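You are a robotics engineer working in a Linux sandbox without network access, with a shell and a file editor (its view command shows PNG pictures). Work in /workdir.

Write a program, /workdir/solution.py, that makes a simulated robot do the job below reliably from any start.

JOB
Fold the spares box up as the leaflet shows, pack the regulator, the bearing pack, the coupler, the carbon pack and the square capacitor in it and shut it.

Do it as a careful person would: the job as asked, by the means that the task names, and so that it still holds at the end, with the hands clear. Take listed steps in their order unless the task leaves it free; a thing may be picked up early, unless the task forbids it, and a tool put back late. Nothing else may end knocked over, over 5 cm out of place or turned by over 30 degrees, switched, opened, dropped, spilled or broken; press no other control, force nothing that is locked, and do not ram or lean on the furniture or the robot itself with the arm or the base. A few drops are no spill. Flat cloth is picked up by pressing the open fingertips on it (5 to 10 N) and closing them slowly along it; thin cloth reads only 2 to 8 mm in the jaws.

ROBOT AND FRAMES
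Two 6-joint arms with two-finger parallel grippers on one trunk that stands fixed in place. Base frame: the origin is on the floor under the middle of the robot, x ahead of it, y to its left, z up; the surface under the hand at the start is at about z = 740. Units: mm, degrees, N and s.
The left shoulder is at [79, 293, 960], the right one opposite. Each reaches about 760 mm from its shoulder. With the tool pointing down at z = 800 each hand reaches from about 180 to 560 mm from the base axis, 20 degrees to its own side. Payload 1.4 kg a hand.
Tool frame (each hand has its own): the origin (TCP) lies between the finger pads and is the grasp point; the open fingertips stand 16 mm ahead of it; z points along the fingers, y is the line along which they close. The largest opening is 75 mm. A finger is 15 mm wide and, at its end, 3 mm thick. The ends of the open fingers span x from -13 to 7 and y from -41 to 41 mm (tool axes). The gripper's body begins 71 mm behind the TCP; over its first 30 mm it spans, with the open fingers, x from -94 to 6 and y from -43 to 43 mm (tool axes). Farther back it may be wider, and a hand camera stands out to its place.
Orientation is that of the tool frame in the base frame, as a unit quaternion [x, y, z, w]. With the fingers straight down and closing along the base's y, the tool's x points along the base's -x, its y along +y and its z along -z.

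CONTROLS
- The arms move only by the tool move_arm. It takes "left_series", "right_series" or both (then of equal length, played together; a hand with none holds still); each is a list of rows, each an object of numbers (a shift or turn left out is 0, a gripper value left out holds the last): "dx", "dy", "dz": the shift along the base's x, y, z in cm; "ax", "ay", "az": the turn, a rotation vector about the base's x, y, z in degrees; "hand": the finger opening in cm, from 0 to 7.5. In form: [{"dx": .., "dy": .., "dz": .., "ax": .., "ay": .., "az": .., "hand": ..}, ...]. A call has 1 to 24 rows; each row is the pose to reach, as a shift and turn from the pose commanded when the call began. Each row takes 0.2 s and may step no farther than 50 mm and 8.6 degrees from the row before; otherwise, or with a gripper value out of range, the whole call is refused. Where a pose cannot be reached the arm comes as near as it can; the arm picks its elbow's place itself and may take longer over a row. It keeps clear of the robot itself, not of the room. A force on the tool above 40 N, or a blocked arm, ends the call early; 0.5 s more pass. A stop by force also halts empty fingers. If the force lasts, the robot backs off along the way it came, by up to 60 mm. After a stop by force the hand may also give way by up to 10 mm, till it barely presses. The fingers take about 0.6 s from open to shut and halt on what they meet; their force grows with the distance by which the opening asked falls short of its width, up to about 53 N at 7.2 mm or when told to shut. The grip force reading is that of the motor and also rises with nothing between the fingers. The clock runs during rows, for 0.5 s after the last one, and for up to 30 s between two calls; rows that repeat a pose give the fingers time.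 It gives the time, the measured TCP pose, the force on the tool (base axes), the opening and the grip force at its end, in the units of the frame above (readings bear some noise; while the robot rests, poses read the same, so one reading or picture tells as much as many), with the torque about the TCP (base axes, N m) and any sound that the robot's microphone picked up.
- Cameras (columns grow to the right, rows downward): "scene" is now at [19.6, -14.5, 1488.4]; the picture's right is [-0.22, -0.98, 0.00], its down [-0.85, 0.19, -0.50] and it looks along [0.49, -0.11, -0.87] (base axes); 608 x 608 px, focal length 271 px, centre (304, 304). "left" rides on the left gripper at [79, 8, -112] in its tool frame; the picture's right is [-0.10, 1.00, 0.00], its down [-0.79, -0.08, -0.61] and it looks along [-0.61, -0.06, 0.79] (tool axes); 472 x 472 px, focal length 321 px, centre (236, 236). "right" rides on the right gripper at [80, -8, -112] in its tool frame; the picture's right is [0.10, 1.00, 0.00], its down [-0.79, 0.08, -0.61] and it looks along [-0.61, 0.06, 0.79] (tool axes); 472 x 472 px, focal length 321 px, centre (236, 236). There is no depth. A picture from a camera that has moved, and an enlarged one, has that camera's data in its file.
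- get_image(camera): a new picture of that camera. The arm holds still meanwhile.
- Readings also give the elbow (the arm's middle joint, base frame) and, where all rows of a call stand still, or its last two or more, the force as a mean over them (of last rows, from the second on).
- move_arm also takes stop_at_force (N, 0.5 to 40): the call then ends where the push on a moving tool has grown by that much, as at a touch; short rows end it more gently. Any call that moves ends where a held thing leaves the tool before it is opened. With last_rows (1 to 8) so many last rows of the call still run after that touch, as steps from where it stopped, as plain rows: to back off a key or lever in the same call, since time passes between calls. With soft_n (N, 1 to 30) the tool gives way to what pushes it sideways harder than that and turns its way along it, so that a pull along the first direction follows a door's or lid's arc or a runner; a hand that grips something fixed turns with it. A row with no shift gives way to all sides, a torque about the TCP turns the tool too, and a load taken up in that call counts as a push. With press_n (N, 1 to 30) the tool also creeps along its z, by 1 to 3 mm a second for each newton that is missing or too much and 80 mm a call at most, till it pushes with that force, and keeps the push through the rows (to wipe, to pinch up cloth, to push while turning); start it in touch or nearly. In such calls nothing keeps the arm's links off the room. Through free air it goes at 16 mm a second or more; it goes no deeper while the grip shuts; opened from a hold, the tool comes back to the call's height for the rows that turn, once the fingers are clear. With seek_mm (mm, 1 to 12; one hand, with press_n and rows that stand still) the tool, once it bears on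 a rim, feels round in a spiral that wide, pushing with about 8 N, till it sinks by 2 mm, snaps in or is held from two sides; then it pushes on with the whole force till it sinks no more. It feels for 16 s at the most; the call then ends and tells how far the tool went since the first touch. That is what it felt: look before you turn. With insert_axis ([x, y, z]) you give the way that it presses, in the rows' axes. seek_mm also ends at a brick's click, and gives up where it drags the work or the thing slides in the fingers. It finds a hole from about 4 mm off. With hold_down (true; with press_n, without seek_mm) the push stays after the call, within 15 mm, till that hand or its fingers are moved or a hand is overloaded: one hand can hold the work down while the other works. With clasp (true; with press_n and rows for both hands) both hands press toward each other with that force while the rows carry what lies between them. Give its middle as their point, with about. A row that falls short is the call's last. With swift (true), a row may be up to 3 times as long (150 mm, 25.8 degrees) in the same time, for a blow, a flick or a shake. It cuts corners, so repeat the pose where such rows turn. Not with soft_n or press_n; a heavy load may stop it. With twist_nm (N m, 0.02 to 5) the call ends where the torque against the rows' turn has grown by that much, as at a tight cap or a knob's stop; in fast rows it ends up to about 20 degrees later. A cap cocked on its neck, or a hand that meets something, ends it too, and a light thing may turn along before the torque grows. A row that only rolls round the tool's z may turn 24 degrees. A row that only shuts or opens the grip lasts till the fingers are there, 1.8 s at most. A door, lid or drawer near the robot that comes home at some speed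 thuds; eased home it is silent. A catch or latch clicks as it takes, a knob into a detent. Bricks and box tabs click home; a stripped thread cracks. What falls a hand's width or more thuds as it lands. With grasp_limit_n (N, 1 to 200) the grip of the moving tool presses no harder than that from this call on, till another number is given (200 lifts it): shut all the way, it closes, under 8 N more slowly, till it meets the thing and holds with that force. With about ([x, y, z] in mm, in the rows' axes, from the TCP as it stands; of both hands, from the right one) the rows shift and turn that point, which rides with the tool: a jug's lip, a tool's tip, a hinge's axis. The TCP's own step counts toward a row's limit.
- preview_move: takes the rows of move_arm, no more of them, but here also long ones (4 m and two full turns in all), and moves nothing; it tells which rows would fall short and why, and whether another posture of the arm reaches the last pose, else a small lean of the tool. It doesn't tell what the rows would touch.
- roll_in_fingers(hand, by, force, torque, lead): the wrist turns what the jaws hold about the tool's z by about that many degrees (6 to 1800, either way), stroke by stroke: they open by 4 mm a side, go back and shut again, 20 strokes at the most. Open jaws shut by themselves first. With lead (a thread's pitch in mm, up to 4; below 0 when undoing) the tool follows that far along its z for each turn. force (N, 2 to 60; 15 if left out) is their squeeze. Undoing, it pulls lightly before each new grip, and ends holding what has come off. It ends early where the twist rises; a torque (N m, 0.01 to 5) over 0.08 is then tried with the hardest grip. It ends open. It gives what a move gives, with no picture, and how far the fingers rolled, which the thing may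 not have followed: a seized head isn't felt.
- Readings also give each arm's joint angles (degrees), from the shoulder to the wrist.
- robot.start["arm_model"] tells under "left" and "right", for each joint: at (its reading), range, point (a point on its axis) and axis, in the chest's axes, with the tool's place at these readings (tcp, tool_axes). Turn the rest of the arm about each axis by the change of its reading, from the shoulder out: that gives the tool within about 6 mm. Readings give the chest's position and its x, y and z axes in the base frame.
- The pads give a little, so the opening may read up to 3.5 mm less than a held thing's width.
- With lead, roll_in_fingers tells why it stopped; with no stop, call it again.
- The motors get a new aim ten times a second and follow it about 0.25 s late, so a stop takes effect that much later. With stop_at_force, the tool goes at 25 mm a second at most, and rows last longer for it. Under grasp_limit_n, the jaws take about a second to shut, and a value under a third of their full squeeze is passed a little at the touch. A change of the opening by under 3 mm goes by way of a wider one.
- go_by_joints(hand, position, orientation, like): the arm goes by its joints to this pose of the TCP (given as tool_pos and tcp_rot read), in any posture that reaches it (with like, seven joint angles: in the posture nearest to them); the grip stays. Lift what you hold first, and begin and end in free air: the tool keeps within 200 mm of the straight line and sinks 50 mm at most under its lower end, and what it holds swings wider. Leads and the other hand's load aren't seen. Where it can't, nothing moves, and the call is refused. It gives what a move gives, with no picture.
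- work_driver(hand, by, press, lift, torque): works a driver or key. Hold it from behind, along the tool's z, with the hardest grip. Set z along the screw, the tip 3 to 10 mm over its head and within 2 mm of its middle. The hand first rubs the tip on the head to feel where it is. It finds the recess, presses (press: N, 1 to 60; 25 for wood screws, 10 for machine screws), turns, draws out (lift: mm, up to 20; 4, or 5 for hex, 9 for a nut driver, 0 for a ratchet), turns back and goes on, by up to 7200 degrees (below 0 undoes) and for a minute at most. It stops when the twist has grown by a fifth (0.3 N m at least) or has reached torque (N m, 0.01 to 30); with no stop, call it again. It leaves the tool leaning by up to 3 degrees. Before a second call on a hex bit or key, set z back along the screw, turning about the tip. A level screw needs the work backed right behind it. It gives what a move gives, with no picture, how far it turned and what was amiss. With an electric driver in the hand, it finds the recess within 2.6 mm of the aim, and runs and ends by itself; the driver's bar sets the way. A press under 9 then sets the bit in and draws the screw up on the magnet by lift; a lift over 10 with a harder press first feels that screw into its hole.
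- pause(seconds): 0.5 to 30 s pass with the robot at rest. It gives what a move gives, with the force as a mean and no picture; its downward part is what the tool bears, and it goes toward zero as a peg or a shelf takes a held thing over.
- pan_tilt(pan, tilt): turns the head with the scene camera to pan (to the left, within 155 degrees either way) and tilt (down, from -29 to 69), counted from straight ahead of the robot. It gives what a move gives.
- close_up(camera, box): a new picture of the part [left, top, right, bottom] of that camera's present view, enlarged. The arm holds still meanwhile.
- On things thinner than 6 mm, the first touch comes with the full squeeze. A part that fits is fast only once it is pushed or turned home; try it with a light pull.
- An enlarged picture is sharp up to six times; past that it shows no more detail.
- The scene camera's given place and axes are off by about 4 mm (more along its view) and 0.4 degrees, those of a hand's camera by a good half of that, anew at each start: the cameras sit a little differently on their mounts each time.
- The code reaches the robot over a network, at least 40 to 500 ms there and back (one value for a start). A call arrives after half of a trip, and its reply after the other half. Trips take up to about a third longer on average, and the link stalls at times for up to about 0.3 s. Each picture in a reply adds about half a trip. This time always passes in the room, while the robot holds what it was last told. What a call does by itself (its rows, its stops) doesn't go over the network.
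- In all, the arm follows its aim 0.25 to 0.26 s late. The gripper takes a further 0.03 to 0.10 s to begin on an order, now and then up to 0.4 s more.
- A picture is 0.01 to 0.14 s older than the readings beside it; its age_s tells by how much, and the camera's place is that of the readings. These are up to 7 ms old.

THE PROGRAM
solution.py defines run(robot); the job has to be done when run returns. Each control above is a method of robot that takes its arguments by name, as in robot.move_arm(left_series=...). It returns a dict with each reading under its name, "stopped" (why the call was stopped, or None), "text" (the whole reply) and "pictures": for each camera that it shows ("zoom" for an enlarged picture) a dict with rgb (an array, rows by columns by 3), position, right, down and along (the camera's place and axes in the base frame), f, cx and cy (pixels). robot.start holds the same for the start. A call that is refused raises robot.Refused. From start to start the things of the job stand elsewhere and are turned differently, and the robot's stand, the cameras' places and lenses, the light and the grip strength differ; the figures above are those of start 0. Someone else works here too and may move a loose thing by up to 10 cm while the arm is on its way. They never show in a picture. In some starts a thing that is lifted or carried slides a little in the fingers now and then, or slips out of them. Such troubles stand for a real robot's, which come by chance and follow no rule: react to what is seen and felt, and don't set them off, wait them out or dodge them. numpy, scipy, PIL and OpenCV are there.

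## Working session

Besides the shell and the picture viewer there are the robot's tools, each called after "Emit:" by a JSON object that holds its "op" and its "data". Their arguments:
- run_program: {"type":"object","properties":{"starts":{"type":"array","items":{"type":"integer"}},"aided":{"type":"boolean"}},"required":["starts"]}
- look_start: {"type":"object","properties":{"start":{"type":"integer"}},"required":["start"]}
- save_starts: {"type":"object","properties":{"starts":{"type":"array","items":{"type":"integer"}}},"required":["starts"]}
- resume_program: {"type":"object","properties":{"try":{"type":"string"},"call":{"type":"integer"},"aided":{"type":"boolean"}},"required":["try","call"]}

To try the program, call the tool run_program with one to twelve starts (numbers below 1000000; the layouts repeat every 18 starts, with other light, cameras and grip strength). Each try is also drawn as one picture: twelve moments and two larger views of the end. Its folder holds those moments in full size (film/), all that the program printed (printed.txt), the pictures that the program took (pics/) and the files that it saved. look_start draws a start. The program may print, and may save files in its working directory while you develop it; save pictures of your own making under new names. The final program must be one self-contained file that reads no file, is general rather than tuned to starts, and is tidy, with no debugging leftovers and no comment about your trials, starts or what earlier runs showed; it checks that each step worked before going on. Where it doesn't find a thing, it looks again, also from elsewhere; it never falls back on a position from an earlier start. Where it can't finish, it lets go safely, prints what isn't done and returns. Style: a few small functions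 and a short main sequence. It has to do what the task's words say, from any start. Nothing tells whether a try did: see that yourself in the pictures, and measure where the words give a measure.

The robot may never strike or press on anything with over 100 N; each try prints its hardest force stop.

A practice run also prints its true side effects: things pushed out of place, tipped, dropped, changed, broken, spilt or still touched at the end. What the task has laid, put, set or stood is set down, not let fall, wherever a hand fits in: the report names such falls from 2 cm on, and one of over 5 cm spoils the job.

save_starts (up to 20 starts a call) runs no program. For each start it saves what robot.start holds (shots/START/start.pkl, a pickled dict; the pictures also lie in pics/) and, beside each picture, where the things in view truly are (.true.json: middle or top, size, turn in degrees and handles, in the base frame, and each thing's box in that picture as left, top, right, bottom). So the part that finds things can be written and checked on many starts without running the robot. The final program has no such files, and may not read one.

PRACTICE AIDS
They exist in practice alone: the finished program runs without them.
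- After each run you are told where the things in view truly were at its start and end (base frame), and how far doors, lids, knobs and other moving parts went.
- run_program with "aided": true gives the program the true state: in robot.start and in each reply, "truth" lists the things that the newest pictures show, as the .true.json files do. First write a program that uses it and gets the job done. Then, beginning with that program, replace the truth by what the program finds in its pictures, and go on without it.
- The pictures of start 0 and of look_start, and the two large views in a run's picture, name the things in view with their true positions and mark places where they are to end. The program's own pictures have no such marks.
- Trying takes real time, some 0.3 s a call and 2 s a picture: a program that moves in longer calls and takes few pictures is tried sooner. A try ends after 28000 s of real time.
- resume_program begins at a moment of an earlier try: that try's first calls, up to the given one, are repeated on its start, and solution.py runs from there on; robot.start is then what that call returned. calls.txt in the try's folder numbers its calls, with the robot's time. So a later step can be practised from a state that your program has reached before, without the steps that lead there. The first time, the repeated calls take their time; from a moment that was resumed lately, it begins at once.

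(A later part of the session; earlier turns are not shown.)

```bash
cd /workdir && cat src/k.py src/box.py src/rig.py
```

```text
import re
from collections import namedtuple
from contextlib import contextmanager
from functools import partial
from itertools import product

import cv2
import numpy as np
from scipy.spatial.distance import cdist
from scipy.spatial.transform import Rotation

HANDS = ("left", "right")
X, Y, Z = np.eye(3)
TABLE = 740.0
PLATE = (-70, -410, 880), (156, 410, 893)
BASE = {"left": np.array([60.0, 300, 960]), "right": np.array([60.0, -300, 960])}
SENSE = {"left": np.array([-1, 1, 1, 1, -1, -1]), "right": np.ones(6)}
ZERO = np.array([0, 0, 90, 0, 90, 0])
Q_LOW, Q_HIGH = np.array([-148, -88, -88, -88, -88, -118]), np.array([148, 118, 85, 88, 88, 118])
LINKS = np.array([[20, 0, 0], [0, 0, 264], [245, 0, 60], [74, 0, 0], [0, 0, 0], [182.3, 0, -44]])
AXES = np.array([Z, Y, Y, Y, -Z, X])
FLANGE = np.array([[0, 0, 1], [0, 1, 0], [-1, 0, 0.0]])


def unit(v):
    return v / np.linalg.norm(v, axis=-1, keepdims=True)


def rot(axis, degrees):
    """Rotation matrices about one axis, for one angle or an array of them."""
    k = np.cross(np.eye(3), unit(np.asarray(axis, float)))
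    t = np.radians(degrees)[..., None, None]
    return np.eye(3) + np.sin(t) * k + (1 - np.cos(t)) * (k @ k)


def rotvec(R):
    return Rotation.from_matrix(R).as_rotvec(degrees=True)


def turn(v):
    return Rotation.from_rotvec(v, degrees=True).as_matrix()


def forward(side, q):
    """Fingertip position, tool axes, joint points and joint axes for joint angles (..., 6)."""
    p, R = np.broadcast_to(BASE[side], q.shape[:-1] + (3,)), np.eye(3)
    points, axes = [], []
    for i in range(6):
        R = R @ rot(AXES[i], q[..., i])
        points.append(p)
        axes.append(R @ AXES[i])
        p = p + R @ LINKS[i]
    return p, R @ FLANGE, np.stack(points, -2), np.stack(axes, -2)


def inverse(side, p, R):
    """Joint angles for fingertip poses, and how many degrees they stay inside the limits."""
    R = R @ FLANGE.T
    w = p - R @ LINKS[5] - BASE[side]
    pan = np.degrees(np.arctan2(w[..., 1], w[..., 0]))
    M = rot(Z, -pan) @ R
    pitch = np.arctan2(-M[..., 2, 0], M[..., 0, 0])
    a = np.hypot(w[..., 0], w[..., 1]) - LINKS[0, 0] - LINKS[3, 0] * np.cos(pitch)
    b = w[..., 2] + LINKS[3, 0] * np.sin(pitch)
    upper, fore, span = LINKS[1, 2], np.linalg.norm(LINKS[2]), np.hypot(a, b)
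    bend = np.arccos(np.clip((span**2 - upper**2 - fore**2) / (2 * upper * fore), -1, 1))
    shoulder = np.arctan2(a, b) - np.arctan2(fore * np.sin(bend), upper + fore * np.cos(bend))
    elbow = bend - np.arctan2(LINKS[2, 0], LINKS[2, 2])
    q = np.degrees(np.stack([np.radians(pan), shoulder, elbow, pitch - shoulder - elbow,
                             -np.arcsin(np.clip(M[..., 1, 0], -1, 1)), np.arctan2(-M[..., 1, 2], M[..., 1, 1])], -1))
    return q, np.minimum(np.minimum(q - Q_LOW, Q_HIGH - q).min(-1), (upper + fore - span - 5) / 2)


def span(x0, x1, y0, y1):
    return [(x0, y0), (x1, y0), (x1, y1), (x0, y1)]


def both_halves(half):
    return half + [(-x, y) for x, y in half[::-1]]


# The flat blank, x to its right side and y to the lid: panel, parent, way out of the parent, crease, outline.
CARD = 3.0
PANELS = {
    "floor": (None, Y, 0, span(-91.5, 91.5, -81.5, 81.5)),
    "front wall": ("floor", -Y, 81.5, span(-92.5, 92.5, -129.6, -81.5)),
    "wall top": ("front wall", -Y, 129.6, span(-89.3, 89.3, -136.2, -129.6)),
    "inner wall": ("wall top", -Y, 136.2,
                   both_halves([(32, -183), (35, -186), (66, -186), (69, -183), (86, -183), (89, -136.2)])),
    "back wall": ("floor", Y, 81.5, span(-92.5, 92.5, 81.5, 129.6)),
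    "lid": ("back wall", Y, 129.6, span(-86.5, 86.5, 129.6, 282.6)),
    "lid flap": ("lid", Y, 282.6, both_halves([(83, 282.6), (71, 324)])),
}
for _hand, _x in (("right", 1), ("left", -1)):
    for _name, _parent, _out, _crease, _outline in (
            ("side", "floor", X * _x, 91.5, span(91.5, 139.8, -78.2, 78.2)),
            ("front ear", _hand + " side", -Y, 78.2,
             [(95.3, -138.7), (128.5, -138.7), (138, -118), (138, -78.2), (95, -78.2)]),
            ("back ear", _hand + " side", Y, 78.2, [(95, 78.2), (138, 78.2), (138, 114), (128, 134), (95, 134)]),
            ("lid wing", "lid", X * _x, 86.5, [(86.5, 136), (95, 138), (102.5, 143), (110, 150.5), (119, 163.5),
                                               (127.4, 180), (127.4, 261.5), (86.5, 278)])):
        PANELS[f"{_hand} {_name}"] = (_parent, _out, _crease, [(x * _x, y) for x, y in _outline[::_x]])
NAMES = list(PANELS)
SLOTS = [span(32, 68.5, -78.2, -73), span(-68.5, -32, -78.2, -73)]

# The estimated state: box place and turn, crease angles, each arm's joint errors, the scene camera's error.
PLACE = [0, 1, 2]
ANGLE = {name: 2 + i for i, name in enumerate(NAMES) if i}
ERROR = {name: list(range(17 + 6 * i, 23 + 6 * i)) for i, name in enumerate(HANDS + ("scene",))}


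def panel_frames(state):
    """For each panel the turn and shift that take its flat coordinates into the room."""
    frames = {"floor": (rot(Z, state[2]), np.array([state[0], state[1], TABLE + CARD / 2]))}
    for name in NAMES[1:]:
        parent, out, crease, _ = PANELS[name]
        R, t = frames[parent]
        fold = rot(np.cross(out, Z), state[ANGLE[name]])
        frames[name] = R @ fold, t + R @ (out - fold @ out) * crease
    return frames


def outline_points(outline, step):
    """Points along a polygon and their outward normals."""
    corners = np.c_[np.array(outline, float), np.zeros(len(outline))]
    for a, b in zip(corners, np.roll(corners, -1, 0)):
        n = int(np.linalg.norm(b - a) / step)
        for k in range(n):
            yield a + (b - a) * (k + 0.5) / n, unit(np.cross(b - a, Z))


def draw_blank():
    """A map of the flat blank at 2 cells a mm that holds each panel's number, and -1 beside the card."""
    cells = np.full((1400, 1400), -1, np.int32)
    for i, outline in [(i, PANELS[name][3]) for i, name in enumerate(NAMES)] + [(-1, slot) for slot in SLOTS]:
        cv2.fillPoly(cells, [np.round(np.array(outline) * 2 + 700).astype(np.int32)], i)
    return cells


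BLANK = draw_blank()


def panel_at(flat):
    cell = np.clip(np.round(flat[..., :2] * 2 + 700), 0, 1399).astype(int)
    return BLANK[cell[..., 1], cell[..., 0]]


RIM = [(i, p, n) for i, name in enumerate(NAMES) for p, n in outline_points(PANELS[name][3], 4.5)]
RIM += [(0, p, -n) for slot in SLOTS for p, n in outline_points(slot, 4.5)]
RIM_PANEL, RIM_POINT, RIM_NORMAL = map(np.array, zip(*RIM))
RIM_CUT = panel_at(RIM_POINT + 1.2 * RIM_NORMAL) < 0


def on_panels(state, panel, flat):
    R, t = map(np.array, zip(*panel_frames(state).values()))
    return np.einsum("nij,nj->ni", R[panel], flat) + t[panel]


def card_hits(state, eye, points):
    """For each panel, the share of the way from the eye to each point at which the sight line meets it."""
    hits = []
    for i, (R, t) in enumerate(panel_frames(state).values()):
        start, way = (eye - t) @ R, (points - eye) @ R
        share = -start[2] / (way[:, 2] + 1e-9)
        hits.append(np.where((share > 0) & (panel_at(start + way * share[:, None]) == i), share, np.inf))
    return np.array(hits)


Step = namedtuple("Step", "tip axes width force", defaults=(np.zeros(3),))
STIFFNESS = np.radians([80, 80, 80, 10, 10, 10]) * 1000
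FRICTION = np.array([[-0.42, -1.15, -1.4, -1.05, -1.05, -0.9], [0.42, 1.15, 0.78, 1.35, 1.05, 0.9]])


class Trouble(Exception):
    """A step did not work."""


def other(side):
    return HANDS[side == "left"]


def joint_load(side, q, force):
    """How far the soft joints must be aimed past their place to push with this force at the fingertips."""
    tip, _, points, axes = forward(side, q)
    levers = np.cross(axes, tip[..., None, :] - points)
    load = (levers * force[..., None, :]).sum(-1) / STIFFNESS
    lead = np.linalg.norm((np.radians(load)[..., None] * levers).sum(-2), axis=-1, keepdims=True)
    return load * np.minimum(1, 105 / (lead + 1e-9))


def friction_scale(q):
    reach = np.hypot(*(forward("left", q)[2][4] - BASE["left"])[:2])
    return np.array([1, np.interp(reach, [330, 500], [1, 1.6]), 1, 1, 1, 1])


class Arm:
    """What one arm reads and what it was last told."""

    def __init__(self, side, reply):
        self.side, self.friction, self.way = side, FRICTION.copy(), np.zeros(6)
        self.read(reply)
        self.width = self.jaws = self.opening
        self.relax()

    def read(self, reply):
        self.axes = Rotation.from_quat(reply[self.side + "_tcp_rot"]).as_matrix()
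        self.tcp = np.array(reply[self.side + "_tool_pos"])
        self.q = self.expected = inverse(self.side, self.tcp + 16 * self.axes[:, 2], self.axes)[0]
        self.opening, self.grip = reply[self.side + "_width"], reply[self.side + "_gripper_force"]
        self.force = np.array(reply[self.side + "_ft_force"])

    def relax(self):
        self.goal, self.load, self.told, self.aim = self.q, np.zeros(6), self.q, (self.tcp, self.axes)

    def drag(self):
        """How far the joints trail their aims, for the way that each has last turned."""
        return (self.friction.sum(0) + self.way * np.ptp(self.friction, axis=0) * friction_scale(self.expected)) / 2

    def learn_friction(self):
        self.friction += 0.25 * np.clip(self.goal - self.q, -0.6, 0.6) * [self.way == -1, self.way == 1]

    def aims(self, goal, load, width, count):
        """Joint aims and openings on the way to a goal, each set ahead by the friction and the load."""
        for share in np.arange(1, count + 1) / count:
            q = self.goal + (goal - self.goal) * share
            self.way, self.expected = np.clip(self.way + (q - self.expected) / 0.15, -1, 1), q
            told = q + self.drag() + self.load + (load - self.load) * share
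            yield np.clip(told, Q_LOW + 0.5, Q_HIGH - 0.5), self.width + (width - self.width) * share
        self.goal, self.load, self.width = goal, load, width

    def bridged(self, aims):
        """The aims, with more put in where a row would be too long."""
        return [(q, width) for start, (end, width) in zip([self.told] + [q for q, _ in aims], aims)
                for q in np.linspace(start, end, rows_between(self.side, start, end, 44, 8) + 1)[1:]]

    def rows(self, aims):
        """Rows for move_arm."""
        rows, (start, start_axes) = [], self.aim
        for self.told, width in aims:
            tip, axes = forward(self.side, self.told)[:2]
            self.aim = tip - 16 * axes[:, 2], axes
            self.jaws = np.clip(width, 0, 75) if abs(width - self.jaws) > 3.1 or width >= 75 else self.jaws
            values = *(self.aim[0] - start) / 10, *rotvec(axes @ start_axes.T), self.jaws / 10
            rows.append(dict(zip(("dx", "dy", "dz", "ax", "ay", "az", "hand"), map(float, values))))
        return rows


def rows_between(side, a, b, mm, degrees):
    tip, axes = forward(side, np.array([a, b]))[:2]
    angle = max(np.linalg.norm(rotvec(axes[1] @ axes[0].T)), np.abs(a - b).max())
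    return int(max(np.linalg.norm(tip[1] - tip[0]) / mm, angle / degrees)) + 1


class Rig:
    """The robot, and what is known of it and of the box."""

    def __init__(self, robot):
        self.robot = robot
        self.arms = {side: Arm(side, robot.start) for side in HANDS}
        self.state = np.zeros(35)
        self.spread = np.diag(np.r_[10, 10, 3, np.full(14, 0.1), np.tile([1, 1, 1, 1.5, 1.5, 1.5], 2),
                                    4, 4, 6, 0.4, 0.4, 0.4] ** 2)

    def doubt(self, index, by):
        self.spread[index, index] += np.square(by)

    def joints(self, side):
        return self.arms[side].q + self.state[ERROR[side]]

    def tool(self, side):
        return Step(*forward(side, self.joints(side))[:2], self.arms[side].opening)

    def read(self, reply):
        for arm in self.arms.values():
            arm.read(reply)

    def send(self, side, aims, grip):
        """Play joint aims. Where card slips from the jaws the robot goes slack: then both arms take up their aims again."""
        arm, mate = self.arms[side], self.arms[other(side)]
        while aims:
            aims, held = arm.bridged(aims), [(mate.told, mate.width)]
            reply = self.robot.move_arm(**{side + "_series": arm.rows(aims[:24])}, grasp_limit_n=grip)
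            self.read(reply)
            stop = reply["stopped"] or ""
            if "left the tool" in stop:
                print("LEFT TOOL")
                for each in (arm, mate):
                    each.told, each.aim = each.q, (each.tcp, each.axes)
                self.send(mate.side, held, 200)
            elif stop or "out of reach" in reply["text"]:
                self.recover(side, bool(stop))
                raise Trouble(f"the {side} arm was stopped: {stop or reply['text'].split('as the arm can')[1][:100]}")
            aims = aims[int(re.search(r"row (\d+)|$", stop)[1] or 24):]

    def recover(self, side, slack):
        """Find out what the arms are told after a call that ended early."""
        arm = self.arms[side]
        if slack:
            self.arms[other(side)].relax()
        else:
            self.read(self.robot.go_by_joints(hand=side, position=(arm.tcp + 10 * Z).tolist(),
                                              orientation=Rotation.from_matrix(arm.axes).as_quat().tolist()))
        arm.relax()

    def move(self, side, steps, pace=30, grip=200, rest=0):
        """Take a hand through the steps at so many mm a row."""
        arm, aims = self.arms[side], []
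        for step in steps:
            q = inverse(side, step.tip, step.axes)[0]
            goal, load = q - self.state[ERROR[side]], joint_load(side, q, step.force)
            count = rows_between(side, arm.goal + arm.load / 3, goal + load / 3, pace, min(7, pace / 2))
            aims += arm.aims(goal, load, step.width, count)
        self.send(side, aims + aims[-1:] * rest, grip)

    def guide(self, side, steps, most, tries=3, near=2.5, pace=10, grip=200):
        """Take a hand through the steps against a load, pushing harder or less as it lags or leads."""
        force = steps[0].force
        for step in steps:
            for _ in range(tries):
                self.move(side, [step._replace(force=force)], pace, grip)
                tip, _, points, axes = forward(side, self.joints(side))
                levers, miss = np.cross(axes, tip - points), step.tip - tip
                force = force + np.linalg.solve(levers.T @ (levers / np.degrees(STIFFNESS)[:, None]), miss)
                force[2] = min(force[2], 2)
                force *= min(1, most / (np.linalg.norm(force) + 1e-9))
                if np.linalg.norm(miss) < near:
                    break
            tell(self, f"g{self.arms[side].grip:.0f} ff{np.round(rot(Z,-self.state[2])@force).astype(int)}", side)
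        return force
```

```bash
cd /workdir && cat src/see.py src/plan.py src/fold.py
```

```text
class View:
    """One picture with its camera, whose place is corrected by the estimated errors."""

    def __init__(self, rig, camera, picture):
        self.camera, self.rgb, self.f = camera, np.asarray(picture["rgb"]), picture["f"]
        self.centre = np.array([picture["cx"], picture["cy"]]) - 0.5
        self.eye = np.array(picture["position"], float)
        self.axes = np.array([picture["right"], picture["down"], picture["along"]]).T
        self.q = {side: rig.arms[side].q for side in HANDS}
        self.balls = {side: balls(side, rig.joints(side), rig.arms[side].opening) for side in HANDS}
        if camera in HANDS:
            tip, axes = forward(camera, self.q[camera])[:2]
            self.eye, self.axes = (self.eye - tip) @ axes, axes.T @ self.axes
        smooth = cv2.GaussianBlur(self.rgb.astype(np.float32), (0, 0), 0.8)
        self.light = smooth.sum(2) + 20
        self.brown = (smooth[..., 0] - smooth[..., 2]) / self.light

    def pose(self, state):
        error = state[ERROR[self.camera]]
        if self.camera == "scene":
            return self.eye + error[:3], turn(error[3:]) @ self.axes
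        tip, axes = forward(self.camera, self.q[self.camera] + error)[:2]
        return tip + axes @ self.eye, axes @ self.axes

    def project(self, state, points):
        eye, axes = self.pose(state)
        local = (points - eye) @ axes
        return self.centre + self.f * local[..., :2] / np.maximum(local[..., 2:], 1)

    def hidden(self, state):
        """The pixels that the robot itself may cover."""
        mask = np.zeros(self.light.shape, np.uint8)
        eye, axes = self.pose(state)
        for side, (centres, radii) in self.balls.items():
            for centre, radius in zip(centres, radii):
                if side != self.camera and (centre - eye) @ axes[:, 2] > radius + 15:
                    ring = self.project(state, centre + (radius + 8) * SPHERE)
                    cv2.fillConvexPoly(mask, cv2.convexHull(ring.astype(np.int32)), 1)
        if self.camera == "scene":
            plate = np.c_[span(-70, 162, -415, 415), np.full(4, 893)]
            cv2.fillConvexPoly(mask, self.project(state, plate).astype(np.int32), 1)
        else:
            dark = cv2.morphologyEx((self.light < 190).astype(np.uint8), cv2.MORPH_OPEN, np.ones((7, 7)))
            mask |= cv2.dilate(dark, np.ones((9, 9)))
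        return mask


SPHERE = unit(np.array([p for p in np.ndindex(4, 4, 4)]) - 1.5)
FINGER_BALLS = np.array([[0, 2, -7, 7], [-8, 4, -28, 14], [-22, 8, -58, 24], [-65, 8, -72, 20]])
HAND_BALLS = np.array([[-14, 24, -102, 26], [-14, -24, -102, 26], [-74, 24, -102, 26], [-74, -24, -102, 26],
                       [-44, 0, -140, 34], [80, 0, -128, 24], [40, 0, -130, 14]])


def balls(side, q, width):
    """Centres and radii of balls that cover an arm, fingers first."""
    tip, R, points, axes = forward(side, q)
    centres = [tip + R @ (x, y * s, z) + R[..., 1] * np.asarray(width)[..., None] * s / 2
               for x, y, z, _ in FINGER_BALLS for s in (1, -1)]
    centres += [tip + R @ ball[:3] for ball in HAND_BALLS]
    shoulder, elbow, wrist, hub = (points[..., i, :] for i in range(1, 5))
    centres += [hub, hub - 60 * axes[..., 4, :], wrist + 25 * axes[..., 3, :], wrist - 25 * axes[..., 3, :]]
    centres += [wrist + (elbow - wrist) * t for t in (0.2, 0.4, 0.6, 0.8, 1)]
    centres += [elbow + (shoulder - elbow) * t for t in (0.25, 0.5, 0.75, 1)]
    radii = np.r_[FINGER_BALLS[:, 3].repeat(2), HAND_BALLS[:, 3], 36, 38, 38, 38, 42, 45, 50, 60, 65, 50, 50, 50, 55]
    return np.stack(centres, -2), radii


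def sample(image, pixels, outside):
    pixels = pixels.astype(np.float32)
    return cv2.remap(image, pixels[..., 0], pixels[..., 1], cv2.INTER_LINEAR, borderValue=outside)


def visible_rim(view, state):
    """The rim points in sight, each on the face that forms the outline, with its normal in the picture."""
    eye = view.pose(state)[0]
    at = lambda shift: on_panels(state, RIM_PANEL, RIM_POINT + shift)
    middle = at(0)
    sight = unit(middle - eye)
    outward = unit(np.cross(at(np.cross(Z, RIM_NORMAL)) - middle, sight))
    outward *= np.sign(((at(RIM_NORMAL) - middle) * outward).sum(1))[:, None]
    up = ((at(Z) - middle) * outward).sum(1)[:, None]
    ahead = ((at(RIM_NORMAL) - middle) * outward).sum(1)[:, None]
    shift = CARD / 2 * np.where(RIM_CUT[:, None], np.sign(up) * Z, up * Z + ahead * RIM_NORMAL)
    point = at(shift)
    pixels = view.project(state, point)
    normal = unit(view.project(state, point + outward) - pixels + 1e-9)
    first = np.minimum(*[card_hits(state, eye, point + outward * mm).min(0) for mm in (0.7, 3.5)])
    return RIM_POINT + shift, pixels, normal, first


def match_rim(view, state, hidden, reach):
    """Pairs of a point on the card's outline and the edge found for it within so many pixels."""
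    flat, pixels, normal, behind = visible_rim(view, state)
    along = np.arange(-reach - 1, reach + 1.1, 0.5)
    line = pixels[:, None] + along[:, None] * normal[:, None]
    brown = np.where(sample(hidden, line, 1) > 0, np.nan, sample(view.brown, line, np.nan))
    drop = np.nan_to_num(brown[:, :-4] - brown[:, 4:])
    found = (drop.max(1) > 0.03) & np.isinf(behind) & ~np.isnan(brown[:, len(along) // 2])
    edge = pixels + along[drop.argmax(1) + 2, None] * normal
    return RIM_PANEL[found], flat[found], edge[found], normal[found]


def fit(rig, views):
    """Update the state so that the card's outline lies on the edges in the pictures."""
    prior, weight = rig.state.copy(), np.linalg.inv(rig.spread)
    state, masks = prior.copy(), [view.hidden(prior) for view in views]
    for reach in (30, 22, 15, 10, 7, 5, 3, 3):
        matches = [match_rim(view, state, mask, reach) for view, mask in zip(views, masks)]
        miss = lambda s: np.concatenate([((view.project(s, on_panels(s, panel, flat)) - edge) * normal).sum(1)
                                         for view, (panel, flat, edge, normal) in zip(views, matches)])
        base = miss(state)
        slope = np.array([(miss(state + 0.01 * e) - base) / 0.01 for e in np.eye(len(state))]).T
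        change = np.zeros(len(state))
        for scale in np.geomspace(reach, max(0.7, reach / 8), 6):
            trust = slope.T / (1 + ((base + slope @ change) / scale) ** 2) / max(3, reach) ** 2
            change = np.linalg.solve(trust @ slope + weight, weight @ (prior - state) - trust @ base)
        state += change
    rig.state, rig.spread = state, np.linalg.inv(trust @ slope + weight)
    return np.sum(np.abs(base + slope @ change) < 1.5)


def scene_view(rig, points):
    """An enlarged picture from the head that holds these points."""
    pixels = rig.overview.project(rig.state, points)
    size = len(rig.overview.rgb)
    side = int(np.clip(np.ptp(pixels, axis=0).max() + 24, size / 6, size))
    left, top = np.clip((pixels.min(0) + pixels.max(0) - side) / 2, 0, size - side).astype(int).tolist()
    reply = rig.robot.close_up(camera="scene", box=[left, top, left + side, top + side])
    return View(rig, "scene", reply["pictures"]["zoom"])


def look(rig, *cameras):
    views = []
    for camera in cameras:
        if camera == "scene":
            views.append(scene_view(rig, on_panels(rig.state, RIM_PANEL, RIM_POINT)))
        else:
            rig.doubt(ERROR[camera], [0.2, 0.2, 0.2, 0.35, 0.35, 0.35])
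            views.append(View(rig, camera, rig.robot.get_image(camera=camera)["pictures"][camera]))
    return fit(rig, views)


def to_block(points, low, high):
    return np.linalg.norm(points - np.clip(points, low, high), axis=-1)


def off_plate(centres, radii):
    return (to_block(centres[..., 4:-4, :], *PLATE) - radii[4:-4]).min(-1) - 34


def freedom(rig, side, q, width, avoid=None, beside=None):
    """The least room, in mm, that an arm has at these joint angles: to the robot, the room and what it must avoid."""
    centres, radii = balls(side, q, width)
    room = np.minimum(off_plate(centres, radii), (rig.room.distance(centres[..., :-4, :]) - radii[:-4]).min(-1))
    room = np.minimum(room, 3 * (centres[..., 4:, 2] - TABLE - radii[4:] + 5).min(-1))
    for spots, size in filter(None, (avoid, beside, rig.room.things())):
        gaps = cdist(centres.reshape(-1, 3), spots) - size
        room = np.minimum(room, (gaps.min(1).reshape(centres.shape[:-1]) - radii).min(-1))
    return room


def card_spots(state, but=()):
    """The rims of the raised panels, as things to keep clear of."""
    spots = on_panels(state, RIM_PANEL[::3], RIM_POINT[::3])
    keep = (spots[:, 2] > TABLE + 8) & ~np.isin(RIM_PANEL[::3], [NAMES.index(name) for name in but])
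    return (spots[keep], -6) if keep.any() else None


def postures(side, steps):
    """Joint angles, their slack, the openings and the forces along a path, or along many paths at once."""
    tips, axes = (np.stack(np.broadcast_arrays(*(step[i] for step in steps)), -2 - i) for i in (0, 1))
    return *inverse(side, tips, axes), *(np.array([step[i] for step in steps], float) for i in (2, 3))


def ease(rig, side, steps, avoid=None, beside=None):
    """How easily an arm takes a path, from 0 (just so) to 20 (with room to spare)."""
    q, slack, widths, forces = postures(side, steps)
    score = np.array(np.minimum(2 * (slack.min(-1) - 2), 20))
    hopeful = score >= min(-10, score.max())
    q = q[hopeful]
    pressing = np.minimum(off_plate(*balls(side, q + joint_load(side, q, forces), widths)),
                          np.where(forces[:, 2] < -10, rig.room.inside_edge(forward(side, q)[0]) - 25, 99))
    score[hopeful] = np.minimum(score[hopeful], np.minimum(freedom(rig, side, q, widths, avoid, beside), pressing).min(-1))
    return np.where(hopeful, score, score - 100)


def swept(side, steps):
    q, _, widths, _ = postures(side, steps)
    centres, radii = balls(side, q, widths)
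    return centres.reshape(-1, 3), np.tile(radii, len(steps))


Plan = namedtuple("Plan", "score side how")
DISLIKE = dict(along=1.5, skew=8, lean=5, sway=3, first=1.5, last=4, x=1.5, y=2)


def plans(rig, maker, choices, touches=(), sides=HANDS, beside=None, state=None):
    """The easiest ways, best first, to take a path: by which hand and with which of the choices."""
    state = rig.state if state is None else state
    table = np.array(list(product(*choices.values())), float)
    cost = np.abs(table) / (np.abs(table).max(0) + 1e-9) @ [DISLIKE.get(name, 0) for name in choices]
    found = []
    for side in sides:
        steps = sum(maker(state, side, **dict(zip(choices, table.T))), [])
        scores = ease(rig, side, steps[::2], card_spots(state, touches), beside) - cost
        found += [Plan(scores[i], side, dict(zip(choices, table[i]))) for i in np.argsort(-scores)[:5]]
    return sorted(found, key=lambda plan: -plan.score)


def standing(rig, side):
    return balls(side, rig.joints(side), rig.arms[side].opening)


def raised(step, by):
    return step._replace(tip=step.tip + by * Z, force=np.zeros(3))


def travel(rig, side, goal):
    """Take a hand through free air to a pose, by the lowest way that is clear."""
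    start, end = rig.joints(side), inverse(side, goal.tip, goal.axes)[0]
    ways, shares = [], np.r_[1:12, 11.6, 11.9, 12][:, None] / 12
    for lift, swing in product((0, 6, 12, 20, 30, 42), (0, 15, 35)):
        detour = np.array([swing * np.sign(BASE[side][1]), -lift, -lift / 4, lift / 2, 0, 0])
        q = start + (end - start) * (1 - np.cos(np.pi * shares)) / 2 + detour * np.sin(np.pi * shares)
        q = np.clip(q, Q_LOW + 2, Q_HIGH - 2)
        room = freedom(rig, side, q, np.full(len(q), goal.width), card_spots(rig.state), standing(rig, other(side)))
        ways.append((np.sum(np.minimum(room - 25, 0) ** 2) + lift + swing, q))
    q = min(ways, key=lambda way: way[0])[1]
    rig.move(side, [Step(*forward(side, row)[:2], goal.width) for row in q], pace=40)
    rig.arms[side].learn_friction()


def park(rig, side):
    q = np.array([8 * np.sign(BASE[side][1]) - 15, -25, 15, 55, 0, 0])
    travel(rig, side, Step(*forward(side, q)[:2], rig.arms[side].width))


def approach(rig, maker, plan):
    """Go to the head of a planned path, look from there, and give the path for what is seen."""
    travel(rig, plan.side, maker(rig.state, plan.side, **plan.how)[0][0])
    look(rig, plan.side)
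    return maker(rig.state, plan.side, **plan.how)


def stance(state, name, along, flip, skew):
    """For a hand at a panel's crease, its jaws closing across it, a maker of steps.

    A step puts a fingertip (1 the outer, -1 the inner, 0 between them) so far out from the crease and so far up.
    """
    parent, out, crease, outline = PANELS[name]
    R, t = panel_frames(state)[parent]
    axis = np.cross(out, Z)
    origin = t + (middle_of(name) + np.multiply.outer(along, axis) + np.multiply.outer(np.abs(skew), Z / 10)) @ R.T
    upright = rot(out, skew) @ rot(Z, flip) @ np.c_[-axis, out, -Z]
    plane = R @ np.c_[out, Z]

    def step(place, lean, width, finger=0, force=(0, 0), gap=None):
        place = place - polar(finger * (width if gap is None else gap) / 2, -lean)
        return Step(origin + place @ plane.T, R @ rot(axis, -lean) @ upright, width, plane @ force)
    return step


def polar(radius, degrees):
    return radius * rot(Z, degrees)[..., :2, 0]


def depth_of(name):
    _, out, crease, outline = PANELS[name]
    return max(np.array(outline) @ out[:2]) - crease


def middle_of(name):
    """The point of a crease that lies across from the middle of the flap's far edge."""
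    _, out, _, outline = PANELS[name]
    corners = np.c_[outline, np.zeros(len(outline))]
    return corners[corners @ out > max(corners @ out) - 1].mean(0) - out * depth_of(name)


def squeeze_shapes(depth, pin, bite, angles, most_lean):
    """Fold angle, lean and opening at which jaws pinned beside the crease hold the flap, as far as they can."""
    for angle in angles:
        face = polar(CARD / 2, angle - 90) + (pin, -CARD / 2)
        edge, tip = polar(depth, angle) + face, polar(depth - bite, angle) + face
        lean = heading(edge) - np.degrees(np.arcsin(min(1, bite / np.hypot(*edge))))
        lean = heading(tip) if angle - heading(tip) > 90 else lean
        if lean > most_lean or edge @ polar(1, lean) < 5:
            return
        yield angle, -lean, max(edge @ polar(1, lean), tip @ polar(1, lean))


def heading(v):
    return np.degrees(np.arctan2(v[..., 1], v[..., 0]))


STANCES = dict(along=(-50, -25, 0, 25, 50), flip=(0, 180), skew=(0, 6, -6, 13, -13, 20, -20))
PEELS = dict(STANCES, skew=(21, -21, 27, -27))
PRESS = (0, -25)


def let_go(at, foot, lean):
    return [at(foot, lean / 2, 75, -1, (0, -8)), at((foot[0], 6), -8, 75, -1), at((foot[0], 65), -4, 75, -1)]


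def shifted(steps, shift):
    return [step._replace(tip=step.tip + shift) for step in steps]


def touch_down(rig, side, land):
    """Land, once more where the jaws have missed their aim, and tell how far beside it they stand."""
    lead = np.zeros(3)
    for _ in range(4):
        rig.move(side, shifted(land[-2:], lead), 7)
        miss = (rig.tool(side).tip - land[-1].tip) * (1, 1, 0)
        lead -= 0.8 * miss
        print(f"miss {miss @ land[-1].axes[:, 1]:.1f}", end=" ")
        if abs(miss @ land[-1].axes[:, 1]) < 1.8:
            break
    return miss


def peel_path(state, side, name, depth, width=64, **how):
    """Clamp a flat flap between a pad's corner at its edge and a fingertip that pins the card, and tip it up."""
    at, foot = stance(state, name, **how), (depth + 3 - width, CARD / 2)
    return ([at((depth + 5, up), 6, 75, 1) for up in (55, 9, -CARD / 2)],
            [at(foot, lean, width - less, -1, PRESS, width) for lean, less in ((-3, 7), (-9, 14), (-15, 14), (-21, 14), (-27, 18), (-33, 18))],
            let_go(at, foot, -36))


def peel(rig, name, depth, plan, lean=2.5):
    side, arm, path = plan.side, rig.arms[plan.side], partial(peel_path, name=name, depth=depth)
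    shift = touch_down(rig, side, approach(rig, path, plan)[0])
    edge = partial(stance(rig.state, name, **plan.how), (depth + 5, -CARD / 2), finger=1, force=PRESS)
    while arm.grip < 9 and arm.opening > depth + 6:
        rig.move(side, shifted([edge(lean, arm.width), edge(lean, arm.width - 3.2)], shift), 8, rest=1)
        print(f"{lean:.1f}:{arm.opening:.0f}/{arm.grip:.0f}", end=" ")
        lean -= np.interp(arm.grip, (1, 3, 7), (1, 0.6, 0.4))
    _, roll, leave = path(rig.state, side, width=arm.opening, **plan.how)
    for step in roll:
        rig.move(side, shifted([step], shift), 5, grip=GRIP)
        tell(rig, f'g{arm.grip}', side)
    rig.move(side, shifted(leave, shift), 20)
GRIP=11


def roll_over(at, foot, depth, pin, bite, angles):
    shapes = list(squeeze_shapes(depth, pin, bite, np.linspace(*angles, 100), 40))
    shapes = [shapes[i] for i in np.linspace(0, len(shapes) - 1, 11).astype(int)]
    return shapes[0], [at(foot, lean, width - np.interp(angle + lean, (40, 70), (8, 2.5)), -1, (0, np.interp(angle, (30, 60), (-21, -13))), width)
                       for angle, lean, width in shapes], let_go(at, foot, shapes[-1][1])


def squeeze_path(state, side, name, depth, angle, peak, **how):
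    """Pin the card beside the crease with one fingertip and roll the flap over toward it with the other."""
    at, edge = stance(lying(state), name, **how), polar(depth, angle)
    pin = min(75 - 6 - edge[0], depth + 8, 34 if name == "wall top" else 99)
    bite = min(edge[1], depth - 0.6 * pin)
    foot, lean = (-pin, CARD / 2), 2 if bite == edge[1] else -4
    (_, start, gap), roll, leave = roll_over(at, foot, depth, pin, bite, (angle, peak))
    start = min(lean, start + 2)
    land = [at((-pin, up), lean, 75, -1) for up in (max(55, height_of(state, name) + 20), 12, CARD / 2)]
    catch = [at(foot, lean, 75, -1, (0, -8)), at(foot, start, 75, -1, (0, -10)), at(foot, start, gap - 6, -1, (0, roll[0].force[2]), gap)]
    return land, catch + roll, leave


def lying(state):
    return with_angles(state, {"front wall": 0, "back wall": 0, "lid": 0})


def height_of(state, name):
    return on_panels(state, RIM_PANEL, RIM_POINT)[RIM_PANEL == NAMES.index(name), 2].max() - TABLE


def snap_path(state, side, name, depth, peak, **how):
    """Catch a straight flap by its edge while the panel that bears it stands off the table, and press that down."""
    parent, out, crease, outline = PANELS[name]
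    at, (R, t), (S, s) = stance(lying(state), name, **how), panel_frames(state)[parent], panel_frames(state)["floor"]
    pin = min(26, 73 - depth)
    spot = middle_of(name) - out * pin + Z * CARD / 2
    x, height = ((R @ spot + t - s) @ S - middle_of(name)) @ np.c_[out, Z]
    z = min(0.85 * height, 27)
    lean = np.degrees(np.arcsin(z / 78))
    gap, bite = polar(depth + pin, lean + heading(out @ R.T @ S @ np.c_[out, Z]) * z / height)
    bite = min(bite, 0.72 * depth)
    (_, _, end), roll, leave = roll_over(at, (x, CARD / 2), depth, pin - 4, bite, (np.degrees(np.arcsin(bite / depth)), peak))
    land = [at((x, up), lean, 75, -1) for up in (height_of(state, name) + 55, z + 10, z)]
    catch = [at((x, z), lean, gap - 3, -1), at((x, z / 2), lean / 2, (gap + end) / 2 - 5, -1, (0, -5)),
             at((x, CARD / 2), 0, end - 8, -1, (0, -16), end)]
    return land, catch + roll, leave


def grab_path(state, side, name, peak, **how):
    """Take a flap that stands clear of the table between the pads and turn it up."""
    at = stance(lying(state), name, **how)
    land = [at((5, up), 40, 66, -1) for up in (130, 75, 46)]
    bend = [at((5, 4 + polar(width, 40)[1]), 40, width, -1) for width in (45, 28, 21, 14, 7)]
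    bend += [at(polar(9, angle), 90 - angle, 0) for angle in np.linspace(50, peak, 4)]
    return land, bend, [at((6, 35), 25, 0), at((2, 45), 25, 60, -1), at((2, 130), 15, 60, -1)]


GRABS = dict(along=(-15, 15), flip=(0, 180), skew=(0, 15, -15, 30, -30, 45, -45))


def grab(rig, name, peak=85):
    path = partial(grab_path, name=name, peak=peak)
    plan = arrange(rig, path, GRABS, ["lid", name])
    land, bend, leave = approach(rig, path, plan)
    rig.move(plan.side, land, 10)
    for part in (bend[:2], bend[2:3], bend[3:4], bend[4:5], bend[5:6], bend[6:]):
        rig.move(plan.side, part, 8, grip=30, rest=1)
        tell(rig, f'g{rig.arms[plan.side].grip}', plan.side)
    rig.move(plan.side, leave, 15)
```

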